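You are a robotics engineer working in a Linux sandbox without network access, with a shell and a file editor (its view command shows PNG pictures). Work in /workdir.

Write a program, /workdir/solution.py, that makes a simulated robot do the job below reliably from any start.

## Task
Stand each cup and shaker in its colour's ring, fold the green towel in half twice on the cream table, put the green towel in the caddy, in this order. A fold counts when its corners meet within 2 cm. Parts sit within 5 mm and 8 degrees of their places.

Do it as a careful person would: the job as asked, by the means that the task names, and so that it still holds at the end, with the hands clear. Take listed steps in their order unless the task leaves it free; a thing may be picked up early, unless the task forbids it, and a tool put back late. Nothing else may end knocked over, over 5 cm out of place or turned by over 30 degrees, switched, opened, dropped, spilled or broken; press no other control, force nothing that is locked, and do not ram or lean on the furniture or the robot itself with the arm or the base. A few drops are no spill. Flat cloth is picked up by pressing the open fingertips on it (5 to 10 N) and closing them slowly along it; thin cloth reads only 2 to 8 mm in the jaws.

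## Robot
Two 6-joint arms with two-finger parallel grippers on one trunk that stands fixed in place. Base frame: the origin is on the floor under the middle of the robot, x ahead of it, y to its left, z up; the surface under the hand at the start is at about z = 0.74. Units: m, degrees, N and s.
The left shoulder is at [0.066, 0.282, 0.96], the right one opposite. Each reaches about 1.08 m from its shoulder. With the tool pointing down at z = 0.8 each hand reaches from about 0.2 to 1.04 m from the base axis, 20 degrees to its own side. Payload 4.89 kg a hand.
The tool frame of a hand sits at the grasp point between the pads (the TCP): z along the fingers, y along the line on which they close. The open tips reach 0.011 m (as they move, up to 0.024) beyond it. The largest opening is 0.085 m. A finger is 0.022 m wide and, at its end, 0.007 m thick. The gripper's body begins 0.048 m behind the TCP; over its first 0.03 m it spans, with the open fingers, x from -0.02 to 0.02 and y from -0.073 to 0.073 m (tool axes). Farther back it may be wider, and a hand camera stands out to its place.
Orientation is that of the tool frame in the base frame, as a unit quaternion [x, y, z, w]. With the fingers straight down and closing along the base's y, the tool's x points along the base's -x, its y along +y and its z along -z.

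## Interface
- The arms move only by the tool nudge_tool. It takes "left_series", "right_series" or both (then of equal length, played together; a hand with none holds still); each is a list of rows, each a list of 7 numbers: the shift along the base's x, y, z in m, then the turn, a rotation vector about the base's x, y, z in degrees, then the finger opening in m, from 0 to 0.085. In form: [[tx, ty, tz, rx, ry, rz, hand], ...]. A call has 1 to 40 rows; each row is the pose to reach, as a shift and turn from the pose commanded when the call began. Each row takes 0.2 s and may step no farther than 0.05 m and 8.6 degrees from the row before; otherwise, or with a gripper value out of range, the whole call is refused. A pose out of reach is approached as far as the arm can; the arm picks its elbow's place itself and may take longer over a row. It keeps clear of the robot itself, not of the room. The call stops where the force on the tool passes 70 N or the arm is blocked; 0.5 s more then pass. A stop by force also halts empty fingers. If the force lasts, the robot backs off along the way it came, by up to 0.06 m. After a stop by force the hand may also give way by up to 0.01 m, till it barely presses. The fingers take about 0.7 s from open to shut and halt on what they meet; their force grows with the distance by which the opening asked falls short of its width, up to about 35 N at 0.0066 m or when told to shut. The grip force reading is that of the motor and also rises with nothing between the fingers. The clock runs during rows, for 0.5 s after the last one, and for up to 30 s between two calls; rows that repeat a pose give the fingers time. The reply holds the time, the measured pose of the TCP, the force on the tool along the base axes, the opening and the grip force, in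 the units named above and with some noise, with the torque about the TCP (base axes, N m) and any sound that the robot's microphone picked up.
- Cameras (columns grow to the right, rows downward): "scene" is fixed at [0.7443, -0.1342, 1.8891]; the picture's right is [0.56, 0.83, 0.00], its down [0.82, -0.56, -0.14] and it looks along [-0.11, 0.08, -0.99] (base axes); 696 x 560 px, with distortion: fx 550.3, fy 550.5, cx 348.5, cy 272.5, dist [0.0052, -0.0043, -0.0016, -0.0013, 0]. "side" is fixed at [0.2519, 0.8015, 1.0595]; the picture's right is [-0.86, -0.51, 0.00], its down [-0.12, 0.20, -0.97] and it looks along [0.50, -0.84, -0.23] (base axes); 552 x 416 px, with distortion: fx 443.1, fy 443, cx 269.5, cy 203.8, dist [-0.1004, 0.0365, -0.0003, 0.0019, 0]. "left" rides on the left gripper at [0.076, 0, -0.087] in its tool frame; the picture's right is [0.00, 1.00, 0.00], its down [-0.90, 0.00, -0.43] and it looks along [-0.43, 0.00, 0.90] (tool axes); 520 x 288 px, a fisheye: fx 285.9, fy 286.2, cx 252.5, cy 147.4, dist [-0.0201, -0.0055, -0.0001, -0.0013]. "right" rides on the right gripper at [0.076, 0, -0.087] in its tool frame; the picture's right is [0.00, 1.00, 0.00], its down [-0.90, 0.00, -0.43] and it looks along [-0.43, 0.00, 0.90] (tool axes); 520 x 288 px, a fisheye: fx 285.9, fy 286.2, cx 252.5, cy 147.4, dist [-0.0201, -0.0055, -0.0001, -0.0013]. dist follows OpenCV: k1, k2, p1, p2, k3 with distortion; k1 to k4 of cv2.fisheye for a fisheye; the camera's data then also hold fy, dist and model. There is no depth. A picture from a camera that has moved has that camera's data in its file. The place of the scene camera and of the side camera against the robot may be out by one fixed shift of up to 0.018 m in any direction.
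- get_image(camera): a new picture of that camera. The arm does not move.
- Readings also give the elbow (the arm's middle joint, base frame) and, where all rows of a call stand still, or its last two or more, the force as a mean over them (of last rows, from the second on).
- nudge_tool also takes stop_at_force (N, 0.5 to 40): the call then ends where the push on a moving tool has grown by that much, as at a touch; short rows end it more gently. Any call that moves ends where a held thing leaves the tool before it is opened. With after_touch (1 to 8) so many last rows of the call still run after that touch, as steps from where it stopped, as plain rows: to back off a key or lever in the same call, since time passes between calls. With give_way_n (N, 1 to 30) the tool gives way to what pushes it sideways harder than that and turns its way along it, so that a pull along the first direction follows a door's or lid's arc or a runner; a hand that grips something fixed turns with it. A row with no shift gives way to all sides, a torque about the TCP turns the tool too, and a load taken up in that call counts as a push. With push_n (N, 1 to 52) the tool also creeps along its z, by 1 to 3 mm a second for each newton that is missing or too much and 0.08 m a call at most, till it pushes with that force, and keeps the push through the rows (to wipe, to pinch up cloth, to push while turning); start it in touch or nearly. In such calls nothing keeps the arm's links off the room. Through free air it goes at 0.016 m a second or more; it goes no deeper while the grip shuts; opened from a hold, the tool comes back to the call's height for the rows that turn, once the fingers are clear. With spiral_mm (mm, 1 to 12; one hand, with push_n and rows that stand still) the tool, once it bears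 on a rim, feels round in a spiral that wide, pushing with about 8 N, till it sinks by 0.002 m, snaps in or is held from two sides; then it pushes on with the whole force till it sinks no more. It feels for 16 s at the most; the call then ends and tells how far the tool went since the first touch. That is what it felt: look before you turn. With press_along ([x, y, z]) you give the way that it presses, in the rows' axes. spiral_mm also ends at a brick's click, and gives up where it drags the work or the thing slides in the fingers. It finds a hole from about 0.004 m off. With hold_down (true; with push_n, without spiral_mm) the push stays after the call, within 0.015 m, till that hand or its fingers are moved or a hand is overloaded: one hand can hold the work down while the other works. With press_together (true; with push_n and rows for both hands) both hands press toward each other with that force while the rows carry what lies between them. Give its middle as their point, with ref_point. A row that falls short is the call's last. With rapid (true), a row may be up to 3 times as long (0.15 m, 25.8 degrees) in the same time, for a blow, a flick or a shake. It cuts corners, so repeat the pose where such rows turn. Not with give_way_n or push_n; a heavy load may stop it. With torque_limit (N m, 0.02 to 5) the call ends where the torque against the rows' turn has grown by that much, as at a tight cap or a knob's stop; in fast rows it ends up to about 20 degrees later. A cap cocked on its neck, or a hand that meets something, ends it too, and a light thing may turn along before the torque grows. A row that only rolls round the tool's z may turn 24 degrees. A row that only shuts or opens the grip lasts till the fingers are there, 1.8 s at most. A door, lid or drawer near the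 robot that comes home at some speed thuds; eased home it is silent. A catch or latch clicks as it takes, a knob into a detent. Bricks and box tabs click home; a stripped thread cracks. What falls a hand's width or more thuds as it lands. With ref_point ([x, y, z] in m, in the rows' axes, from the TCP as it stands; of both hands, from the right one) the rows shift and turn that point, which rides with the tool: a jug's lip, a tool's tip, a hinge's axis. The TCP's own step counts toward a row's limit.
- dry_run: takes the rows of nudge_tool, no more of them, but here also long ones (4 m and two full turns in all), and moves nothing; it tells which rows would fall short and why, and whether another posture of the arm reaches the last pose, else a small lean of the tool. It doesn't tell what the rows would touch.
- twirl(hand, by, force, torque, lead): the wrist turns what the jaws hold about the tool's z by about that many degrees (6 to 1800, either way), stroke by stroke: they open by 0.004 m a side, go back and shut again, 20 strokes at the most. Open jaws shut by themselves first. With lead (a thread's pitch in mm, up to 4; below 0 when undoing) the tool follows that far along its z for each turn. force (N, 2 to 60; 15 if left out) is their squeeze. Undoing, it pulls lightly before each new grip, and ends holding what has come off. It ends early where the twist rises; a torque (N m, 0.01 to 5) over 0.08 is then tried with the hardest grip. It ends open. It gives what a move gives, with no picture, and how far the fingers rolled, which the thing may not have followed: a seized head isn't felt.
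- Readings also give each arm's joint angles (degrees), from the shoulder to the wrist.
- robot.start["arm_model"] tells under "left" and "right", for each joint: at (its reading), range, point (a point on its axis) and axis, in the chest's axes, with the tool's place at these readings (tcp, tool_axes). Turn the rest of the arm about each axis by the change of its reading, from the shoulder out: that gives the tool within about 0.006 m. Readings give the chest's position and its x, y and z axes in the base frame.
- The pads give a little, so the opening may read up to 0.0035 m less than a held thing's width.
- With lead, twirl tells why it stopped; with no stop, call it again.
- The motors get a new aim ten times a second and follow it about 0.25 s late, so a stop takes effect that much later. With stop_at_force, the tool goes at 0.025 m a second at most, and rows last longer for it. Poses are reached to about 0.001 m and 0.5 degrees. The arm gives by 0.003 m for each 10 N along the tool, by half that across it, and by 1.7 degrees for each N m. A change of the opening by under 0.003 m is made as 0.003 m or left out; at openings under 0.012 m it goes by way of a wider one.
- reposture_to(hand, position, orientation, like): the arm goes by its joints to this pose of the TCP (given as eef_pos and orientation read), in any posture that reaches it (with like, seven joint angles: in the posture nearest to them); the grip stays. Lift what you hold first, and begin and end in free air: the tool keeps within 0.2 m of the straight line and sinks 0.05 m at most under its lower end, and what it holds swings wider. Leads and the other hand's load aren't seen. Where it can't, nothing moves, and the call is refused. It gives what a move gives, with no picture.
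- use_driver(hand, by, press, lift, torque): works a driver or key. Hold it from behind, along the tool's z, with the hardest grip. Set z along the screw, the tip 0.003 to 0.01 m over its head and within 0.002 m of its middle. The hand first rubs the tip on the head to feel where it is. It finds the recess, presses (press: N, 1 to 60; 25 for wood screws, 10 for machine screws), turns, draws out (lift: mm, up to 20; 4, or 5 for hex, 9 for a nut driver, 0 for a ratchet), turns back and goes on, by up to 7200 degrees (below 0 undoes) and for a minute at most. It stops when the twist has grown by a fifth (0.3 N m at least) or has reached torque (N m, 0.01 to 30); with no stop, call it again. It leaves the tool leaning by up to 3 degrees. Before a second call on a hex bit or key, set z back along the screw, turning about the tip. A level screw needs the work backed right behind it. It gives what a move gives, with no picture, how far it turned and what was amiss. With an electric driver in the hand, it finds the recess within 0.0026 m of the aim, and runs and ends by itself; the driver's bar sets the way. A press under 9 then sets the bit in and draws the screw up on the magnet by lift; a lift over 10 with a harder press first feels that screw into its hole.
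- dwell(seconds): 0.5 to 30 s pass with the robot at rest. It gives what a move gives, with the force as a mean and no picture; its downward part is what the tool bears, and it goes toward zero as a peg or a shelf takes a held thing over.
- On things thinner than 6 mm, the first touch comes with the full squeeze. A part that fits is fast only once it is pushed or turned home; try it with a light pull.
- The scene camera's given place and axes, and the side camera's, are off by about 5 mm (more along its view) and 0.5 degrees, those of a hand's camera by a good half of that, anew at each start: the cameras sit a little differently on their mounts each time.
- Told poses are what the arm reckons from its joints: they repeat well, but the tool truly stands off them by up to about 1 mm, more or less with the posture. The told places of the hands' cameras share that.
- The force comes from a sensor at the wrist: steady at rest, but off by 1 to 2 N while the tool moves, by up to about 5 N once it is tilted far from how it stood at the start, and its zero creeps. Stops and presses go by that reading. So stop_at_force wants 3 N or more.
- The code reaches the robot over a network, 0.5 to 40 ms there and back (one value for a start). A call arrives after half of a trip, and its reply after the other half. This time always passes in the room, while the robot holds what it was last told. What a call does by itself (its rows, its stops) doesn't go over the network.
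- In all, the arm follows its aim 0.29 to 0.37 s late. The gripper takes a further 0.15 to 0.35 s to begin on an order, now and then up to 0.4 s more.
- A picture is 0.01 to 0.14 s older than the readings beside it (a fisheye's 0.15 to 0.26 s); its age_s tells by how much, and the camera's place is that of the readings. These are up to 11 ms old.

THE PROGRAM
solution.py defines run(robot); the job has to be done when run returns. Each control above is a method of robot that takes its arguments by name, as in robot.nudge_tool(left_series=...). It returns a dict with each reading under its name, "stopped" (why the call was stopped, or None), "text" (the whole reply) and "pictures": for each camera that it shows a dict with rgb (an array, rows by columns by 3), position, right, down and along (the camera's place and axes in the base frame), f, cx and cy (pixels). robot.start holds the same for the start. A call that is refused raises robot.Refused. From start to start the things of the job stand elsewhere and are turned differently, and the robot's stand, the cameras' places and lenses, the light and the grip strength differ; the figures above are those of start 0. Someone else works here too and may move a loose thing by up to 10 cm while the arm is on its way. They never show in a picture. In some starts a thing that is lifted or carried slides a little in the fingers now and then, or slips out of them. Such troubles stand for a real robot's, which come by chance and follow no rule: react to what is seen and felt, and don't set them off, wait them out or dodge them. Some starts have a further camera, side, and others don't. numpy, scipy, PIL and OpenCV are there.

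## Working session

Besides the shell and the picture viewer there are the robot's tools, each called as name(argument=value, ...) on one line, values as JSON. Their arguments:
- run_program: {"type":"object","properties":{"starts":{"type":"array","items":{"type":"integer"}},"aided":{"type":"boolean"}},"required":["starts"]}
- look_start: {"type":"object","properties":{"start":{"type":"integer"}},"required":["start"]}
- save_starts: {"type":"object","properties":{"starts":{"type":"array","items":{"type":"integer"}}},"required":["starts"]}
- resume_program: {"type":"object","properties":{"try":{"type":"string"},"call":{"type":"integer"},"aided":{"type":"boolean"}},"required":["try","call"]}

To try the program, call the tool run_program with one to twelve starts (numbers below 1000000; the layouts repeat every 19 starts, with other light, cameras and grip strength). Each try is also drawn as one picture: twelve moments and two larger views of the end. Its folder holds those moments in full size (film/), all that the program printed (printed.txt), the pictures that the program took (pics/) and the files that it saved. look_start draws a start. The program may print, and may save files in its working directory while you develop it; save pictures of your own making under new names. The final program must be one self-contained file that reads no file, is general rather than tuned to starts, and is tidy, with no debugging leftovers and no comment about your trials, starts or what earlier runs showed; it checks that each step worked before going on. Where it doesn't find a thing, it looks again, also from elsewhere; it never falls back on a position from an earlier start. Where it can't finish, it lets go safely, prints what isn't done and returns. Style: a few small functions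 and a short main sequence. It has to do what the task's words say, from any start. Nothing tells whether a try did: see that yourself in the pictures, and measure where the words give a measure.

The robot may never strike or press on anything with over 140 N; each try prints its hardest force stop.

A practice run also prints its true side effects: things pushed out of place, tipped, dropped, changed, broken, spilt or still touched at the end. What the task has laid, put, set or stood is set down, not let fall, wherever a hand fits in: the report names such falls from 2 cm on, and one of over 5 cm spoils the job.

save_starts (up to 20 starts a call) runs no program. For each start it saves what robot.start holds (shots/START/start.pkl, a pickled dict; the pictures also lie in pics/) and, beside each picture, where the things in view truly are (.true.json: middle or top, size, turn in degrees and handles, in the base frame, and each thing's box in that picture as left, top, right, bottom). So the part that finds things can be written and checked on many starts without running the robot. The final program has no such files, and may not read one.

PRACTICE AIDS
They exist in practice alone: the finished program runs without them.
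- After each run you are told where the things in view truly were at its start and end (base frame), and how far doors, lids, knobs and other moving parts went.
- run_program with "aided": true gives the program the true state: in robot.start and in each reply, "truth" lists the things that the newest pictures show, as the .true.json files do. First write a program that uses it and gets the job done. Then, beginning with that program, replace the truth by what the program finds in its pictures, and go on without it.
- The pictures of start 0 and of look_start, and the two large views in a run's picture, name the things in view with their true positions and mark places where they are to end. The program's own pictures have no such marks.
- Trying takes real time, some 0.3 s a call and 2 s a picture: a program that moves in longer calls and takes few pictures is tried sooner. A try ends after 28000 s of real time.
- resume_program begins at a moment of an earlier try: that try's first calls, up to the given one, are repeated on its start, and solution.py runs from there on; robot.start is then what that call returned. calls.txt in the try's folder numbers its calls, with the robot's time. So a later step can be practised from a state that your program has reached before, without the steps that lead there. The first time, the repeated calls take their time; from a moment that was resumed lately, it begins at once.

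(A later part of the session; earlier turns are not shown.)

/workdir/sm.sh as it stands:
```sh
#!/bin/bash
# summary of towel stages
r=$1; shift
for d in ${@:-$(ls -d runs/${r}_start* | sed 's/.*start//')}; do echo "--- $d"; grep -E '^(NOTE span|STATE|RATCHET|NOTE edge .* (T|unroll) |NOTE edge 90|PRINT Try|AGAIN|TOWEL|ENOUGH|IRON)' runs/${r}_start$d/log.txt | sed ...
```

```bash
cd /workdir; ./sm.sh 032
```

```text
--- 152
span 0.4736 [252 515 386 59] [434 52 282 514]
span 0.2762 [288 514 421 59] [54 433 498 307]
STATE 0 True gaps [2 2 6 1] w [5 2] len [-71 -69] true [352 335 333 329 467 487] z [4 2 2 0]
STATE 1 T area 1.02 [3 9 5 5] [5 4 8 2] true [2 2 333 334 332 335] z [2 1 0 2]
RATCHET 70 inset [9 9] off [0 2] first [4.0 4.4] [33 35 25 35]
STATE 2 T area 1.06 [13 4 1 9] [-9 -3 0 36] true [40 5 14 36 11 39] z [11 0 2 0]
PRINT Trying again: the towel's corners do not meet
span 0.4726 [369 41 324 514] [300 478 310 54]
span 0.2878 [52 424 527 318] [305 528 444 62]
STATE 0 True gaps [5 4 0 2] w [4 4] len [-55 -48] true [369 376 332 335 497 503] z [0 2 5 0]
STATE 1 T area 1.03 [5 7 7 6] [5 4 8 5] true [9 3 335 337 337 335] z [2 0 1 2]
RATCHET 78 inset [7 11] off [0 1] first [5.2 4.0] [36 35 37 34]
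STATE 2 T area 1.04 [5 1 3 6] [2 3 2 9] true [10 9 10 6 16 4] z [1 4 5 7]
ENOUGH
--- 153
span 0.4736 [267 505 381 33] [415 32 286 504]
PRINT Trying again: the towel slipped
span 0.3991 [216 438 322 185] [421 47 282 456]
span 0.4742 [209 514 385 41] [436 48 281 513]
span 0.2708 [441 291 53 421] [424 47 286 503]
STATE 0 False gaps [5 13 10 5] w [6 0] len [-124 -134] true [310 221 326 305 402 418] z [0 1 5 11]
STATE 0 False gaps [21 1 2 1] w [2 4] len [-56 -56] true [353 378 324 312 500 468] z [2 15 10 12]
STATE 0 True gaps [3 8 2 2] w [8 6] len [-75 -47] true [360 373 330 312 508 464] z [0 17 10 9]
ENOUGH
--- 154
span 0.474 [263 500 373 50] [433 67 292 517]
span 0.274 [293 499 396 49] [56 432 459 301]
STATE 0 True gaps [1 8 11 18] w [7 0] len [-61 -122] true [274 369 334 287 503 369] z [14 1 1 0]
STATE 1 T area 1.00 [3 6 1 3] [6 3 -1 -1] true [29 7 336 320 342 314] z [16 0 0 1]
RATCHET 70 inset [10 4] off [3 -11] first [4.5 6.4] [37 31 33 19]
STATE 2 T area 1.04 [17 1 6 10] [-6 -22 4 48] true [18 49 19 42 47 8] z [18 0 3 0]
PRINT Trying again: the towel's corners do not meet
span 0.4736 [43 349 485 278] [516 317 42 412]
span 0.2826 [42 347 517 295] [320 452 433 57]
STATE 0 True gaps [5 4 1 6] w [2 0] len [-52 -53] true [380 375 329 324 508 490] z [1 14 9 0]
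STATE 1 T area 1.01 [4 9 5 10] [11 -1 2 2] true [9 15 330 335 344 321] z [4 2 2 1]
RATCHET 78 inset [12 9] off [-7 5] first [4.5 3.5] [29 38 25 25]
ENOUGH
--- 155
span 0.3021 [298 75 300 321] [269 364 223 134]
span 0.4454 [312 77 270 475] [297 509 399 63]
span 0.4741 [411 38 269 502] [263 506 425 64]
span 0.2833 [435 49 297 530] [516 314 53 432]
STATE 0 True gaps [2 2 1 6] w [4 2] len [-61 -57] true [374 373 333 334 498 504] z [2 0 3 3]
STATE 1 T area 0.98 [20 7 3 5] [-2 -2 7 -4] true [4 6 327 324 323 328] z [26 30 7 2]
PRINT Trying again: the towel's corners do not meet
span 0.473 [36 404 527 276] [508 269 69 408]
span 0.2825 [36 378 514 293] [313 489 431 59]
STATE 0 True gaps [3 4 3 17] w [4 1] len [-55 -51] true [380 367 330 316 497 491] z [5 2 5 0]
STATE 1 T area 0.99 [23 15 5 4] [6 -5 6 2] true [38 16 322 319 332 309] z [32 0 0 0]
PRINT Trying again: the towel's corners do not meet
ENOUGH
--- 156
span 0.4724 [409 56 288 516] [267 514 388 51]
span 0.2856 [448 51 296 537] [534 310 51 430]
STATE 0 True gaps [2 6 3 1] w [3 3] len [-55 -59] true [373 373 336 329 498 502] z [2 0 1 2]
STATE 1 T area 0.98 [5 5 2 1] [6 -12 8 -5] true [6 5 337 332 333 336] z [0 6 2 0]
RATCHET 70 inset [12 9] off [-2 0] first [4.3 4.3] [33 36 34 37]
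STATE 2 T area 0.97 [6 4 1 5] [-3 -9 -6 6] true [10 9 4 7 6 11] z [3 0 5 4]
STATE 2 check_stowed area 0.94 [7 10 1 3] [-5 -14 -19 8] true [9 13 9 13 14 15] z [9 6 13 9]
TOWEL DONE [9 13 9 13 14 15] [[-4 4 0] [3 7 -3] [6 -5 4] [-5 -6 0]]
--- 157
span 0.4737 [263 508 380 58] [416 35 289 496]
span 0.2839 [294 533 447 60] [54 430 532 294]
STATE 0 True gaps [1 6 8 0] w [-11 -2] len [-53 -50] true [374 361 328 333 491 499] z [1 1 3 0]
STATE 1 T area 0.99 [2 10 4 6] [2 10 7 -15] true [4 6 323 327 325 325] z [2 0 0 5]
RATCHET 78 inset [16 18] off [2 2] first [4.4 6.3] [30 30 21 32]
STATE 2 T area 1.06 [22 1 7 6] [-12 -12 3 46] true [47 6 7 44 5 49] z [4 0 3 1]
PRINT Trying again: the towel's corners do not meet
span 0.4736 [407 41 303 501] [273 476 374 35]
span 0.2767 [57 427 517 309] [295 514 424 44]
STATE 0 True gaps [3 5 11 1] w [-5 -13] len [-75 -138] true [233 317 294 333 378 446] z [1 0 0 2]
STATE 1 T area 0.91 [6 9 1 6] [-10 -22 -7 -5] true [26 37 304 311 297 320] z [0 4 0 0]
PRINT Trying again: the towel's corners do not meet
ENOUGH
--- 158
span 0.3958 [478 238 94 433] [235 497 373 41]
span 0.4525 [482 240 90 439] [35 444 377 242]
span 0.4732 [503 273 33 427] [35 403 506 243]
span 0.2578 [522 276 50 426] [431 50 291 493]
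STATE 0 True gaps [3 16 1 1] w [1 2] len [-59 -58] true [358 376 327 316 501 473] z [12 24 0 15]
STATE 1 T area 1.00 [4 11 2 6] [11 -3 6 -3] true [38 5 337 317 341 313] z [2 26 2 0]
RATCHET 70 inset [1 9] off [-12 2] first [10.0 4.4] [27 21 24 21]
STATE 2 T area 1.29 [10 94 20 22] [26 45 3 92] true [201 122 88 43 182 130] z [3 26 0 0]
PRINT Trying again: the towel's corners do not meet
span 0.3062 [414 325 159 285] [147 74 337 188]
ENOUGH
--- 159
span 0.4736 [257 510 368 41] [433 60 295 509]
span 0.2508 [272 502 407 42] [57 434 505 272]
STATE 0 True gaps [6 3 4 8] w [5 -1] len [-45 -69] true [340 374 336 327 500 473] z [0 2 2 0]
STATE 1 T area 1.02 [6 3 7 7] [2 2 8 4] true [9 4 332 337 334 336] z [8 0 0 2]
RATCHET 78 inset [6 8] off [0 1] first [4.3 4.7] [23 35 21 36]
STATE 2 T area 1.10 [29 4 6 5] [22 -5 1 32] true [21 8 32 44 28 45] z [7 0 1 0]
PRINT Trying again: the towel's corners do not meet
span 0.2799 [35 41 68 317] [282 285 265 59]
span 0.4309 [379 31 299 474] [262 450 328 63]
span 0.4737 [407 37 271 486] [271 493 405 18]
ENOUGH
--- 160
span 0.4736 [258 510 381 44] [433 58 287 512]
span 0.2607 [281 495 420 50] [56 412 511 292]
STATE 0 True gaps [3 5 4 3] w [-1 3] len [-49 -53] true [370 373 336 336 499 503] z [1 2 2 0]
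STATE 1 T area 1.02 [4 5 3 4] [4 4 4 3] true [5 5 335 338 334 339] z [2 0 0 1]
RATCHET 70 inset [9 13] off [-3 -1] first [7.5 6.0] [28 34 27 34]
STATE 2 T area 0.97 [16 6 4 4] [-7 -5 0 9] true [25 9 6 19 11 23] z [6 1 1 0]
PRINT Trying again: the towel's corners do not meet
span 0.3728 [41 44 327 343] [368 390 235 173]
span 0.3876 [11 259 449 311] [392 350 229 188]
span 0.4736 [11 428 504 318] [478 272 36 315]
ENOUGH
--- 161
span 0.4748 [265 498 372 60] [421 23 295 510]
span 0.2948 [312 533 433 63] [57 434 533 315]
STATE 0 True gaps [2 5 4 10] w [3 1] len [-74 -53] true [361 352 336 329 488 487] z [0 2 1 0]
STATE 1 T area 1.01 [3 10 3 6] [3 3 1 4] true [7 4 336 335 339 331] z [2 0 0 1]
RATCHET 78 inset [9 10] off [-1 -5] first [4.3 4.8] [34 16 30 10]
STATE 2 T area 1.03 [26 2 6 8] [11 -14 -12 35] true [5 27 23 49 49 24] z [4 2 0 0]
PRINT Trying again: the towel's corners do not meet
span 0.4742 [512 317 41 408] [39 344 484 282]
span 0.3023 [553 319 41 452] [433 57 301 531]
STATE 0 True gaps [12 5 0 3] w [6 3] len [-58 -60] true [368 370 334 324 501 488] z [4 10 0 2]
STATE 1 T area 0.98 [9 16 0 4] [12 -8 0 -5] true [19 7 335 329 341 324] z [0 14 0 0]
RATCHET 70 inset [4 8] off [-5 3] first [10.8 4.0] [29 23 27 21]
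STATE 2 T area 1.20 [34 72 7 14] [2 57 12 41] true [164 66 72 40 128 96] z [2 11 2 0]
PRINT Trying again: the towel's corners do not meet
ENOUGH
--- 162
span 0.473 [264 505 374 33] [423 32 291 503]
span 0.2832 [297 527 427 36] [50 434 529 298]
STATE 0 True gaps [1 5 4 1] w [-4 -2] len [-58 -50] true [372 370 332 336 495 504] z [0 2 6 0]
STATE 1 T area 1.02 [3 10 4 6] [5 6 7 -1] true [7 2 332 338 334 337] z [3 0 0 1]
RATCHET 70 inset [10 12] off [-5 -4] first [4.0 4.7] [29 37 24 38]
STATE 2 T area 1.02 [12 7 1 13] [-2 -9 2 22] true [22 12 5 12 13 23] z [5 2 1 0]
PRINT Trying again: the towel's corners do not meet
span 0.345 [32 43 314 324] [343 353 264 142]
span 0.3609 [97 98 292 336] [333 412 283 127]
span 0.4736 [367 94 296 504] [297 500 179 38]
span 0.2853 [37 424 530 304] [299 533 467 39]
ENOUGH
--- 163
span 0.4736 [276 496 387 54] [406 22 282 510]
span 0.2861 [299 539 444 59] [54 433 531 318]
STATE 0 True gaps [1 3 9 1] w [3 4] len [-52 -52] true [374 373 333 337 501 503] z [1 2 3 0]
STATE 1 T area 1.02 [2 4 3 0] [5 -1 5 4] true [4 3 337 335 334 338] z [3 0 0 1]
RATCHET 78 inset [11 10] off [0 2] first [5.2 6.5] [35 36 35 34]
STATE 2 T area 1.07 [6 17 1 1] [15 21 -5 -1] true [6 9 22 21 25 17] z [3 1 2 0]
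PRINT Trying again: the towel's corners do not meet
span 0.4736 [41 415 511 306] [482 263 45 270]
span 0.303 [41 322 457 322] [303 60 292 382]
PRINT Trying again: the towel lies in a heap
span 0.473 [51 403 512 278] [524 265 48 406]
ENOUGH
```

```bash
cd /workdir; cat f2c.py | head -60; ls runs | sed 's/_start.*//' | sort | uniq -c | tail -22; for i in 10 11 12 13 14 15 16; do echo "--- exp$i"; grep -n "log(" src/exp$i.py | cut -c1-220; done
```

```text
import sys,re,glob,numpy as np,ast
rows=[]
for g in sys.argv[1:]:
  for run in sorted(glob.glob('runs/'+g)):
    L=open(run+'/log.txt').read().split('\n')
    for i,l in enumerate(L):
        if not l.startswith('NOTE hang'): continue
        h=np.array(ast.literal_eval(l[10:]))
        if h[:,2].mean()<-225 and abs(h[:,1]).mean()>140: continue
        j=i
        while j>0:
            w=re.findall(r'\| (l|r) \[([^\]]*)\] F\[([^\]]*)\] w([\d.]+)',L[j])
            if len(w)==2 and float(w[0][3])>0.03: break
            j-=1
        F0=eval(w[0][2])[2]; z0=eval(w[0][1])[2]
        ws=[]
        for m in L[j+1:i]:
            w=re.findall(r'\| (l|r) \[([^\]]*)\] F\[([^\]]*)\] w([\d.]+)',m)
            if len(w)==2: ws.append((round(float(w[0][3])*1e3,1),round(float(w[1][3])*1e3,1),eval(w[0][2]),eval(w[0][1])[2]))
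        k=j
        while not (' pic ' in L[k] and '[[' in L[k]): k-=1
        c=np.array(ast.literal_eval(re.search(r'\[\[.*\]\]',L[k]).group(0)))
        if np.linalg.norm(c[0]-c[1])>0.06: continue
        miss=(h[:,1]<70).sum()>=2
        rows.append((miss,ws[1][0],run[5:].ljust(12),'MISS' if miss else 'ok  ','L',[a[0] for a in ws],'R',[ws[0][1],ws[-1][1]],'F',F0,ws[0][2],'z %.4f'%z0,'t',re.findall(r't=([\d.]+)',L[j])[0],'%.1f'%(float(re.findall(r't=([\d.]+)',L[j+1])[0])-float(re.findall(r't=([\d.]+)',L[j])[0]))))
for r in sorted(rows,key=lambda r:r[:2]): print(*r[2:])
      8 011
      8 012
      8 013
     12 014
     12 015
      1 016
      1 017
      1 018
      1 019
      1 020
      1 021
     12 022
      1 023
      1 024
     12 025
     12 026
     12 027
     12 028
     12 029
     12 030
     12 031
     12 032
--- exp10
12:    log('LANDED', folds, *out)
24:            log('STATE', folds, 'area %.2f' % (o.area / np.prod(SIZES[folds])), *map(mm, o.flaws(*SIZES[folds])), 'true', apart(c) if folds else errs(c[:, :2])[0], 'z', mm(c[:, 2] - 0.741))
27:                stow(room, o); tag('T end'); look_around(room, room.caddy.world(COMPARTMENT), 0.28, [0]); log('STOW', apart(tc3(room))); return
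30:                pinch(room, side_pinches(room, o)); log('PAIR', PAIR, mm([room.width(h) for h in HANDS])); lift(room, 0.83)
31:                tag('T lifted'); room.pictures(*HANDS); TAG[0] = 'T'; log('LIFTED', mm(tc3(room)[:, 2] - 0.741))
38:                pinch(room, grips); log('EDGE', style, FOLD[0], mm([room.width(h) for h in HANDS])); spot = fold(room, 0); folds = 1
42:            log('MISHAP', e); spot = None; folds = 0
--- exp11
21:    log('VAR', name, ids, dirt)
30:        log('RES', name, how.z, how.loose, h[0], 'k', k, 'w', w, 'calls', calls, 'dirt', dirt, 'held', rel(LAST['held'][k], h), 'land', x, 'F', round(force / 2, 1), 'tail', mm(t[h] - tail - (0, SIDE[h] * SHORT / 2)), 
33:    name, how = best_style(); c = tc3(room); log('VAR full', name, how.landing); TAG[0] = 'T fold1'
44:            c = tc3(room); low = [k for k in range(4) if k not in P]; true = dict(left=c[low, :2].mean(axis=0), right=aims['right'] if norm(aims['right'] - spots['right']) < 0.05 else spots['right']); log('PAIR splay'
45:        log('NOTE true', *[mm(turned(true[h] - spots[h], -way)) for h in HANDS])
51:        log('PAIR', mm([room.width(h) for h in HANDS])); lift(room, 0.83); room.pictures(*HANDS); log('LIFTED', mm(tc3(room)[P, 2] - 0.741))
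66:            log('MISHAP', e); fresh = False
--- exp12
31:    log('RES', folds, w, force, method, 'M', M, 'F', F, F2, W, 'ideal', round(500 * (w - 0.014)), 'drawn', *drawn(before, shut), 'left', *drawn(before, after))
37:    log('NOTE aim', folds, mm(list(off(first).values())))
45:        log('RES stage', folds, stage, 'ideal', round(500 * (w - end * (1 - stage))), 'drawn', *drawn(now, new), 'off', mm(list(off(new).values())), 'w', mm([room.width(h) for h in HANDS])); now = new
54:        log('NOTE hang', [mm(np.append(turned(p[:2] - m[:2], -way), p[2] - m[2])) for p in c])
57:    log('NOTE laid', [mm(turned(p - m, -way)) for p in c])
61:    log('NOTE stripe', *[mm(spots[h] - sides[h]) for h in HANDS])
66:    room.park('left'); stow(room, o); TAG[0] = 'T end'; look_around(room, room.caddy.world(COMPARTMENT), 0.28, [0]); c = tc3(room); log('STOW', apart(c), mm(c - c.mean(0)))
76:            log('EDGE', lays, mm([norm(c[0] - c[1]), norm(tips['left'] - tips['right'])]), mm(widths), *[mm(tips[h] - p[:2]) for h, p in zip(HANDS, c)], [round(float(o.squareness(tips[h])), 2) for h in HANDS])
82:            log('MISHAP', e); spot = None
--- exp13
10:    log('RES tent', folds, verdict, 'w', mm([room.width(h) for h in HANDS]), 'drawn', mm(drawn), 'true was', mm(was), 'now', mm(true), 'drawn', mm(abs(np.array(was)) - abs(np.array(true))))
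20:    log('STATE', folds, r, 'area %.2f' % (outline.area / np.prod(SIZES[folds])), *map(mm, outline.flaws(*SIZES[folds])), 'true', apart(c) if folds else errs(c[:, :2])[0], 'z', mm(c[:, 2] - 0.741))
28:        log('NOTE hang', [mm(np.append(turned(p[:2] - m[:2], -way), p[2] - m[2])) for p in c])
31:    log('NOTE laid', [mm(turned(p - m, -way)) for p in c], np.round(room.at['left'][3:5]), np.round(room.at['right'][3:5]))
36:    log('VAR', FOLD_LEANS, FOLD_OPENINGS, FORCE)
41:            TAG[0] = 'T end'; look_around(room, room.caddy.world(COMPARTMENT), 0.28, [0, 90]); c = tc3(room); log('STOW', apart(c), mm(c - c.mean(0)))
44:            log('MISHAP', e); let_go_of_towel(room)
--- exp14
7:log('VAR', FOLD_LEANS, EXTRA, PEEL)
48:        log('PEEL', PEEL[0], 'calls', room.robot.n - n, 'w', mm(room.width(h)), 'before', [mm(np.append(turned(x[:2] - p.xy, -p.inward), x[2] - 0.741)) for x in was], 'z now', mm(c[:, 2] - 0.741))
54:        log('AGAIN'); put_towel_away(room)
--- exp15
4:log('VAR', FORCE)
7:    r = _length(s, way); log('NOTE edge', way, TAG[0].split('/')[-1], mm(r), 'area %.2f' % (s.area / LONG / SHORT), 'true', apart(tc3(ROOM[0])), 'z', mm(tc3(ROOM[0])[:, 2] - 0.741))
--- exp16
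7:    r = _length(s, way); log('NOTE edge', way, TAG[0].split('/')[-1], mm(r), 'far', mm(_length(s, 0)), 'area %.2f' % (s.area / LONG / SHORT), 'true', apart(tc3(ROOM[0])), 'z', mm(tc3(ROOM[0])[:, 2] - 0.741)); return r
36:    log('RES', dict(k=k, site=mm(site), inset=mm(inset), w=mm(w), force=force, steps=steps, stagger=mm(stagger), along=mm((c0[low].mean(0) - c0[top].mean(0)) @ u), length=mm([norm(c0[e[0]] - c0[e[1]]) for e in (top, l
```

```bash
cd /workdir; for d in runs/032_*; do echo $d; grep -E -A0 "RATCHET|NOTE hang|NOTE laid|STATE 2" $d/log.txt | grep -A3 RATCHET | sed 's/, / /g' | cut -c1-170; done
```

```text
runs/032_start152
RATCHET 70 inset [9 9] off [0 2] first [4.0 4.4] [33 35 25 35]
--
NOTE hang [[-63 115 -128] [-35 105 -168] [-39 111 -146] [-18 113 -148]]
--
--
RATCHET 78 inset [7 11] off [0 1] first [5.2 4.0] [36 35 37 34]
--
NOTE hang [[-26 109 -150] [-28 115 -149] [-47 111 -147] [-48 117 -133]]
--
runs/032_start153
runs/032_start154
RATCHET 70 inset [10 4] off [3 -11] first [4.5 6.4] [37 31 33 19]
--
NOTE hang [[-65 103 -130] [-18 106 -134] [-29 95 -182] [-12 115 -148]]
--
--
RATCHET 78 inset [12 9] off [-7 5] first [4.5 3.5] [29 38 25 25]
--
NOTE hang [[-21 116 -148] [-11 98 -159] [-28 102 -165] [-54 113 -130]]
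--
runs/032_start155
runs/032_start156
RATCHET 70 inset [12 9] off [-2 0] first [4.3 4.3] [33 36 34 37]
--
NOTE hang [[-27 110 -149] [-12 109 -145] [-55 112 -131] [-39 107 -146]]
--
runs/032_start157
RATCHET 78 inset [16 18] off [2 2] first [4.4 6.3] [30 30 21 32]
--
NOTE hang [[-58 120 -130] [-37 100 -173] [-47 110 -146] [-22 116 -143]]
--
runs/032_start158
RATCHET 70 inset [1 9] off [-12 2] first [10.0 4.4] [27 21 24 21]
--
NOTE hang [[-79 -52 -250] [-70 92 -118] [-7 98 -165] [18 -13 -205]]
--
runs/032_start159
RATCHET 78 inset [6 8] off [0 1] first [4.3 4.7] [23 35 21 36]
--
NOTE hang [[-37 97 -153] [-27 88 -178] [-32 116 -148] [-24 113 -146]]
--
runs/032_start160
RATCHET 70 inset [9 13] off [-3 -1] first [7.5 6.0] [28 34 27 34]
--
NOTE hang [[-47 115 -128] [-34 100 -157] [-24 117 -153] [-23 113 -152]]
--
runs/032_start161
RATCHET 78 inset [9 10] off [-1 -5] first [4.3 4.8] [34 16 30 10]
--
NOTE hang [[-61 115 -128] [-44 119 -136] [-19 93 -182] [-17 101 -166]]
--
--
RATCHET 70 inset [4 8] off [-5 3] first [10.8 4.0] [29 23 27 21]
--
NOTE hang [[-65 -50 -205] [-51 103 -128] [-14 94 -165] [-5 20 -205]]
--
runs/032_start162
RATCHET 70 inset [10 12] off [-5 -4] first [4.0 4.7] [29 37 24 38]
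--
NOTE hang [[-52 112 -128] [-44 105 -154] [-36 112 -153] [-25 111 -150]]
--
runs/032_start163
RATCHET 78 inset [11 10] off [0 2] first [5.2 6.5] [35 36 35 34]
--
NOTE hang [[-70 135 -119] [-44 129 -133] [-46 108 -148] [-26 114 -149]]
--
```

```bash
cd /workdir; python3 f2c.py '02[2-9]_*' '030_*' | cut -c1-200; cat src/exp16.py
```

```text
027_start18  ok   L [3.2, 2.4, 2.4, 2.4, 2.4, 2.4] R [3.5, 3.2] F 6.3 (-0.5, -0.3, 3.6) z 0.7623 t 275.4 7.7
028_start61  ok   L [5.3, 2.4, 2.4, 2.4, 2.4] R [3.6, 3.6] F 4.9 (0.6, 0.3, 5.3) z 0.7635 t 1252.0 7.3
027_start0   ok   L [2.7, 2.7, 2.7, 2.7, 2.7, 2.7] R [3.5, 3.5] F 5.6 (0.9, -0.7, 4.8) z 0.7648 t 201.6 8.0
028_start67  ok   L [2.9, 2.9, 2.9, 2.6, 2.6] R [2.6, 1.9] F 7.4 (0.8, -1.2, 6.8) z 0.7630 t 827.3 3.1
028_start69  ok   L [6.5, 2.9, 2.9, 2.9, 2.9] R [4.3, 4.3] F 5.6 (-0.7, -0.8, 7.9) z 0.7631 t 1101.7 7.3
028_start64  ok   L [3.3, 3.3, 3.3, 2.7, 2.7] R [3.9, 3.6] F 7.8 (0.1, 0.4, 7.5) z 0.7633 t 719.0 3.2
026_start0   ok   L [3.5, 3.5, 3.5, 3.5, 3.5, 3.5] R [4.5, 4.0] F 7.6 (1.0, -0.2, 7.5) z 0.7626 t 290.3 3.3
029_start111 ok   L [3.5, 3.5, 3.5, 3.1, 3.1] R [4.3, 4.3] F 5.9 (-0.3, 0.4, 6.2) z 0.7631 t 385.9 7.4
027_start15  ok   L [3.6, 3.6, 3.6, 3.6, 3.6, 3.6] R [4.0, 3.6] F 7.8 (1.2, -0.3, 7.0) z 0.7640 t 231.1 7.4
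029_start91  ok   L [3.6, 3.6, 3.6, 3.6, 3.6] R [4.0, 4.0] F 6.5 (1.3, -0.1, 6.0) z 0.7630 t 233.8 4.1
028_start70  ok   L [3.9, 3.9, 3.9, 3.6, 3.6] R [5.6, 4.8] F 6.3 (0.2, -1.4, 5.9) z 0.7642 t 1155.6 8.1
026_start6   ok   L [4.0, 4.0, 4.0, 4.0, 3.6, 3.6] R [12.7, 12.0] F 6.7 (-0.5, -1.1, 6.2) z 0.7616 t 306.9 3.3
026_start12  ok   L [9.2, 4.1, 4.1, 4.1, 3.5, 3.5] R [3.2, 3.2] F 7.3 (0.0, 0.2, 6.2) z 0.7621 t 319.5 3.6
029_start101 ok   L [4.3, 4.3, 4.3, 4.1, 4.1] R [4.1, 3.6] F 7.0 (1.3, 0.3, 6.4) z 0.7632 t 374.9 3.4
026_start10  ok   L [4.8, 4.4, 4.4, 4.4, 4.0, 4.0] R [4.0, 3.6] F 7.6 (0.7, -1.7, 6.4) z 0.7622 t 319.0 2.5
028_start57  ok   L [4.5, 4.5, 4.5, 4.5, 4.5] R [1.9, 1.9] F 6.8 (1.0, 1.0, 5.0) z 0.7630 t 770.4 4.4
029_start81  ok   L [4.5, 4.5, 4.5, 3.9, 3.9] R [5.1, 5.1] F 5.4 (0.3, 0.2, 5.3) z 0.7630 t 236.9 7.4
026_start9   ok   L [4.9, 4.9, 4.9, 4.9, 4.9, 4.9] R [5.6, 5.3] F 7.4 (-1.0, 0.1, 8.2) z 0.7624 t 319.6 6.4
028_start59  ok   L [5.2, 5.2, 5.2, 4.8, 4.8] R [4.0, 4.0] F 6.3 (1.2, -0.4, 6.8) z 0.7632 t 664.6 7.5
028_start59  ok   L [8.0, 5.2, 4.4, 4.4, 4.4] R [5.2, 4.8] F 5.0 (-0.7, -0.4, 9.3) z 0.7632 t 1243.5 7.6
026_start16  ok   L [5.3, 5.3, 5.3, 5.3, 4.8, 4.8] R [6.1, 4.0] F 7.4 (1.3, -0.6, 8.9) z 0.7623 t 309.9 2.6
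027_start5   ok   L [5.4, 5.4, 5.4, 5.4, 5.1, 5.1] R [5.1, 4.8] F 7.6 (-1.3, 0.4, 7.3) z 0.7644 t 317.0 3.9
028_start62  ok   L [8.3, 5.6, 5.6, 5.0, 5.0] R [6.9, 4.3] F 6.8 (0.5, -1.1, 10.1) z 0.7630 t 1272.7 7.5
027_start17  ok   L [5.9, 5.9, 5.9, 5.9, 4.3, 4.3] R [5.1, 5.1] F 6.7 (1.1, 0.9, 6.9) z 0.7634 t 224.3 7.2
028_start62  ok   L [7.3, 5.9, 5.9, 5.6, 5.6] R [5.3, 3.6] F 5.0 (2.4, -0.9, 3.9) z 0.7630 t 777.7 7.7
029_start104 ok   L [6.0, 6.0, 6.0, 4.7, 4.7] R [4.7, 4.5] F 5.8 (-0.6, -1.1, 7.5) z 0.7635 t 319.0 7.5
029_start93  ok   L [6.0, 6.0, 6.0, 4.4, 4.4] R [5.6, 5.2] F 5.4 (0.2, 0.0, 4.2) z 0.7632 t 263.2 7.4
027_start3   ok   L [6.5, 6.5, 6.5, 6.5, 6.0, 6.0] R [5.3, 5.3] F 5.4 (1.4, 0.0, 4.3) z 0.7635 t 226.1 7.1
029_start76  ok   L [6.5, 6.5, 6.5, 4.7, 4.7] R [5.3, 4.7] F 5.4 (0.5, -0.8, 4.9) z 0.7633 t 214.4 7.9
027_start4   ok   L [6.7, 6.7, 6.4, 6.4, 6.4, 6.4] R [4.5, 4.5] F 7.0 (1.1, 0.7, 5.7) z 0.7629 t 257.5 7.4
029_start90  ok   L [6.7, 6.7, 6.7, 6.0, 6.0] R [4.5, 4.5] F 5.6 (0.9, -0.9, 6.5) z 0.7634 t 428.2 7.5
026_start14  ok   L [12.0, 12.0, 12.7, 9.6, 8.8, 8.8] R [4.8, 4.4] F 7.3 (-0.8, 1.3, 7.8) z 0.7625 t 332.6 2.6
028_start65  MISS L [2.3, 2.3, 2.3, 2.3, 2.3] R [2.3, 2.3] F 5.6 (0.1, -0.5, 4.7) z 0.7637 t 770.7 2.9
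028_start65  MISS L [2.3, 2.3, 2.3, 2.3, 2.3] R [2.7, 2.3] F 7.2 (-1.1, -0.3, 6.7) z 0.7633 t 1040.5 3.4
028_start69  MISS L [2.3, 2.3, 2.3, 2.3, 2.3] R [3.2, 3.2] F 5.5 (1.1, 0.0, 6.0) z 0.7632 t 867.8 3.4
028_start75  MISS L [2.3, 2.3, 2.3, 2.3, 2.3] R [5.6, 5.3] F 7.1 (2.0, -0.7, 5.9) z 0.7630 t 1065.0 7.9
028_start61  MISS L [4.8, 2.4, 2.4, 2.4, 2.4] R [5.3, 4.8] F 7.0 (-1.0, -0.7, 6.7) z 0.7635 t 982.1 7.2
028_start64  MISS L [5.1, 2.4, 2.4, 2.4, 2.4] R [3.6, 3.6] F 5.8 (1.4, -1.6, 7.7) z 0.7633 t 1378.4 7.4
029_start96  MISS L [2.6, 2.6, 2.6, 2.6, 2.6] R [3.5, 1.9] F 5.4 (-0.9, 0.9, 4.3) z 0.7634 t 296.2 7.6
027_start6   MISS L [2.9, 2.9, 2.9, 2.9, 2.9, 2.9] R [4.0, 4.0] F 7.5 (-0.4, -1.2, 6.1) z 0.7640 t 217.5 8.0
028_start61  MISS L [3.1, 2.9, 2.9, 2.9, 2.9] R [4.1, 3.1] F 7.1 (-0.2, 1.0, 6.6) z 0.7635 t 679.9 7.5
029_start78  MISS L [3.0, 3.0, 3.0, 3.0, 3.0] R [5.2, 4.8] F 7.3 (0.4, 1.9, 7.1) z 0.7628 t 223.0 11.9
029_start96  MISS L [3.8, 3.2, 3.2, 3.2, 3.2] R [3.8, 3.8] F 6.7 (0.2, 0.1, 6.7) z 0.7632 t 570.5 8.2
026_start1   MISS L [12.1, 11.2, 11.2, 11.2, 11.2, 11.2] R [12.1, 4.8] F 7.9 (-0.8, 0.3, 7.8) z 0.7622 t 301.5 3.3
026_start5   MISS L [11.9, 11.9, 11.9, 11.9, 11.9, 11.9] R [4.4, 4.4] F 7.0 (-1.2, -1.3, 6.7) z 0.7629 t 306.7 2.9

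CUT[0] = 2100
RNG = np.random.default_rng(START + 900)
def pick(*a): return a[RNG.integers(len(a))]
_length = Outline.edge_length
def edge_length(s, way):
    r = _length(s, way); log('NOTE edge', way, TAG[0].split('/')[-1], mm(r), 'far', mm(_length(s, 0)), 'area %.2f' % (s.area / LONG / SHORT), 'true', apart(tc3(ROOM[0])), 'z', mm(tc3(ROOM[0])[:, 2] - 0.741)); return r
Outline.edge_length = edge_length
trace('unroll')
LAYERS = []
_turn2 = turn_abreast
def turn_abreast(room, goal):
    _turn2(room, goal)
    if TAG[0].endswith('/fold'):
        c = tc3(room); LAYERS[:] = sorted(([0, 3], [1, 2]), key=lambda e: -c[e, :2].mean(0) @ heading(315))
def rows(room, widths, hands=HANDS):
    rises = tip_reach((widths[1:] + widths[:-1]) / 2) - tip_reach(widths[0])
    room.move({h: [opened(raised(room.at[h], z), w) for z, w in zip(rises, widths[1:])] for h in hands})
def trial(room, k, site, W):
    inset, (w, phase), force, steps = pick(0.003, 0.009), pick((0.051, 0), (0.04, 0), (0.046, 0.0098), (0.06, 0)), pick(5.0, 10.5), pick(4, 10)
    c0 = tc3(room)[:, :2]; n = heading(315); low, top = [sorted(e, key=lambda i: c0[i] @ across(n)) for e in LAYERS]
    u = unit(c0[top[1]] - c0[top[0]]); n = -across(u); edge = c0[top].mean(0) + (site + phase) * u
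    P = dict(left=edge_pinch(edge, n, w, inset), right=edge_pinch(edge + W * n, -n, w, 0.013))
    if k == 0: poise(room, P)
    press(room, P, force); M = [np.round(np.array(room.reply[h + '_moment'])[:2] @ heading(P[h].yaw), 3).item() for h in HANDS]; F = round(room.force('left')[2], 1)
    t = room.reply['t']; rows(room, np.append(np.linspace(w, 0.013, steps + 1), 0)); t = room.reply['t'] - t
    def drawn():
        c = tc3(room)[:, :2]; return [mm((c[e] - c0[e]) @ u * (1, -1)) for e in (top, low)]
    w0 = room.width('left'); F2 = round(room.force('left')[2], 1); z = room.at['left'][2]
    room.move({h: [raised(room.at[h], 0.015)] for h in HANDS}, step=0.02); w1 = room.width('left'); room.pictures('scene', 'left'); d1 = drawn()
    room.move({h: [raised(room.at[h], 0.02)] for h in HANDS}, step=0.02); w2 = [room.width(h) for h in HANDS]; room.pictures('scene', 'left'); d2 = drawn()
    room.move({h: [raised(room.at[h], z - room.at[h][2])] for h in HANDS}, step=0.012, stop_at_force=10)
    rows(room, np.array([0.004, 0.02, 0.035, 0.05, 0.062, 0.072, 0.08]))
    room.move({h: [raised(room.at[h], 0.03)] for h in HANDS}); room.pictures('scene')
    stagger = (c0[top].mean(0) - c0[low].mean(0)) @ -n
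    log('RES', dict(k=k, site=mm(site), inset=mm(inset), w=mm(w), force=force, steps=steps, stagger=mm(stagger), along=mm((c0[low].mean(0) - c0[top].mean(0)) @ u), length=mm([norm(c0[e[0]] - c0[e[1]]) for e in (top, low)]),
                    M=M, F=[float(F), float(F2)], t=round(t, 1), widths=[round(1e3 * x, 1) for x in (w0, w1, *w2)], d1=d1, d2=d2, left=drawn()))
def put_towel_away(room):
    tag('T')
    for attempt in range(3):
        try:
            outline = fold(room, lay_out(room), 0); check_fold(outline, 1, 0.005); break
        except Mishap as e: print('Trying again:', e); let_go_of_towel(room)
    tag('T trials'); c = tc3(room)[:, :2]; W = norm(halving_line(outline, 1)['right'] - c[LAYERS[1]].mean(0))
    for k, site in enumerate((0, 2, -2, 4, -4, 0, 2, -2, 4, -4, 0, 0)):
        trial(room, k, site * 0.0196, W)
    room.grip(HANDS, 0.08)
```

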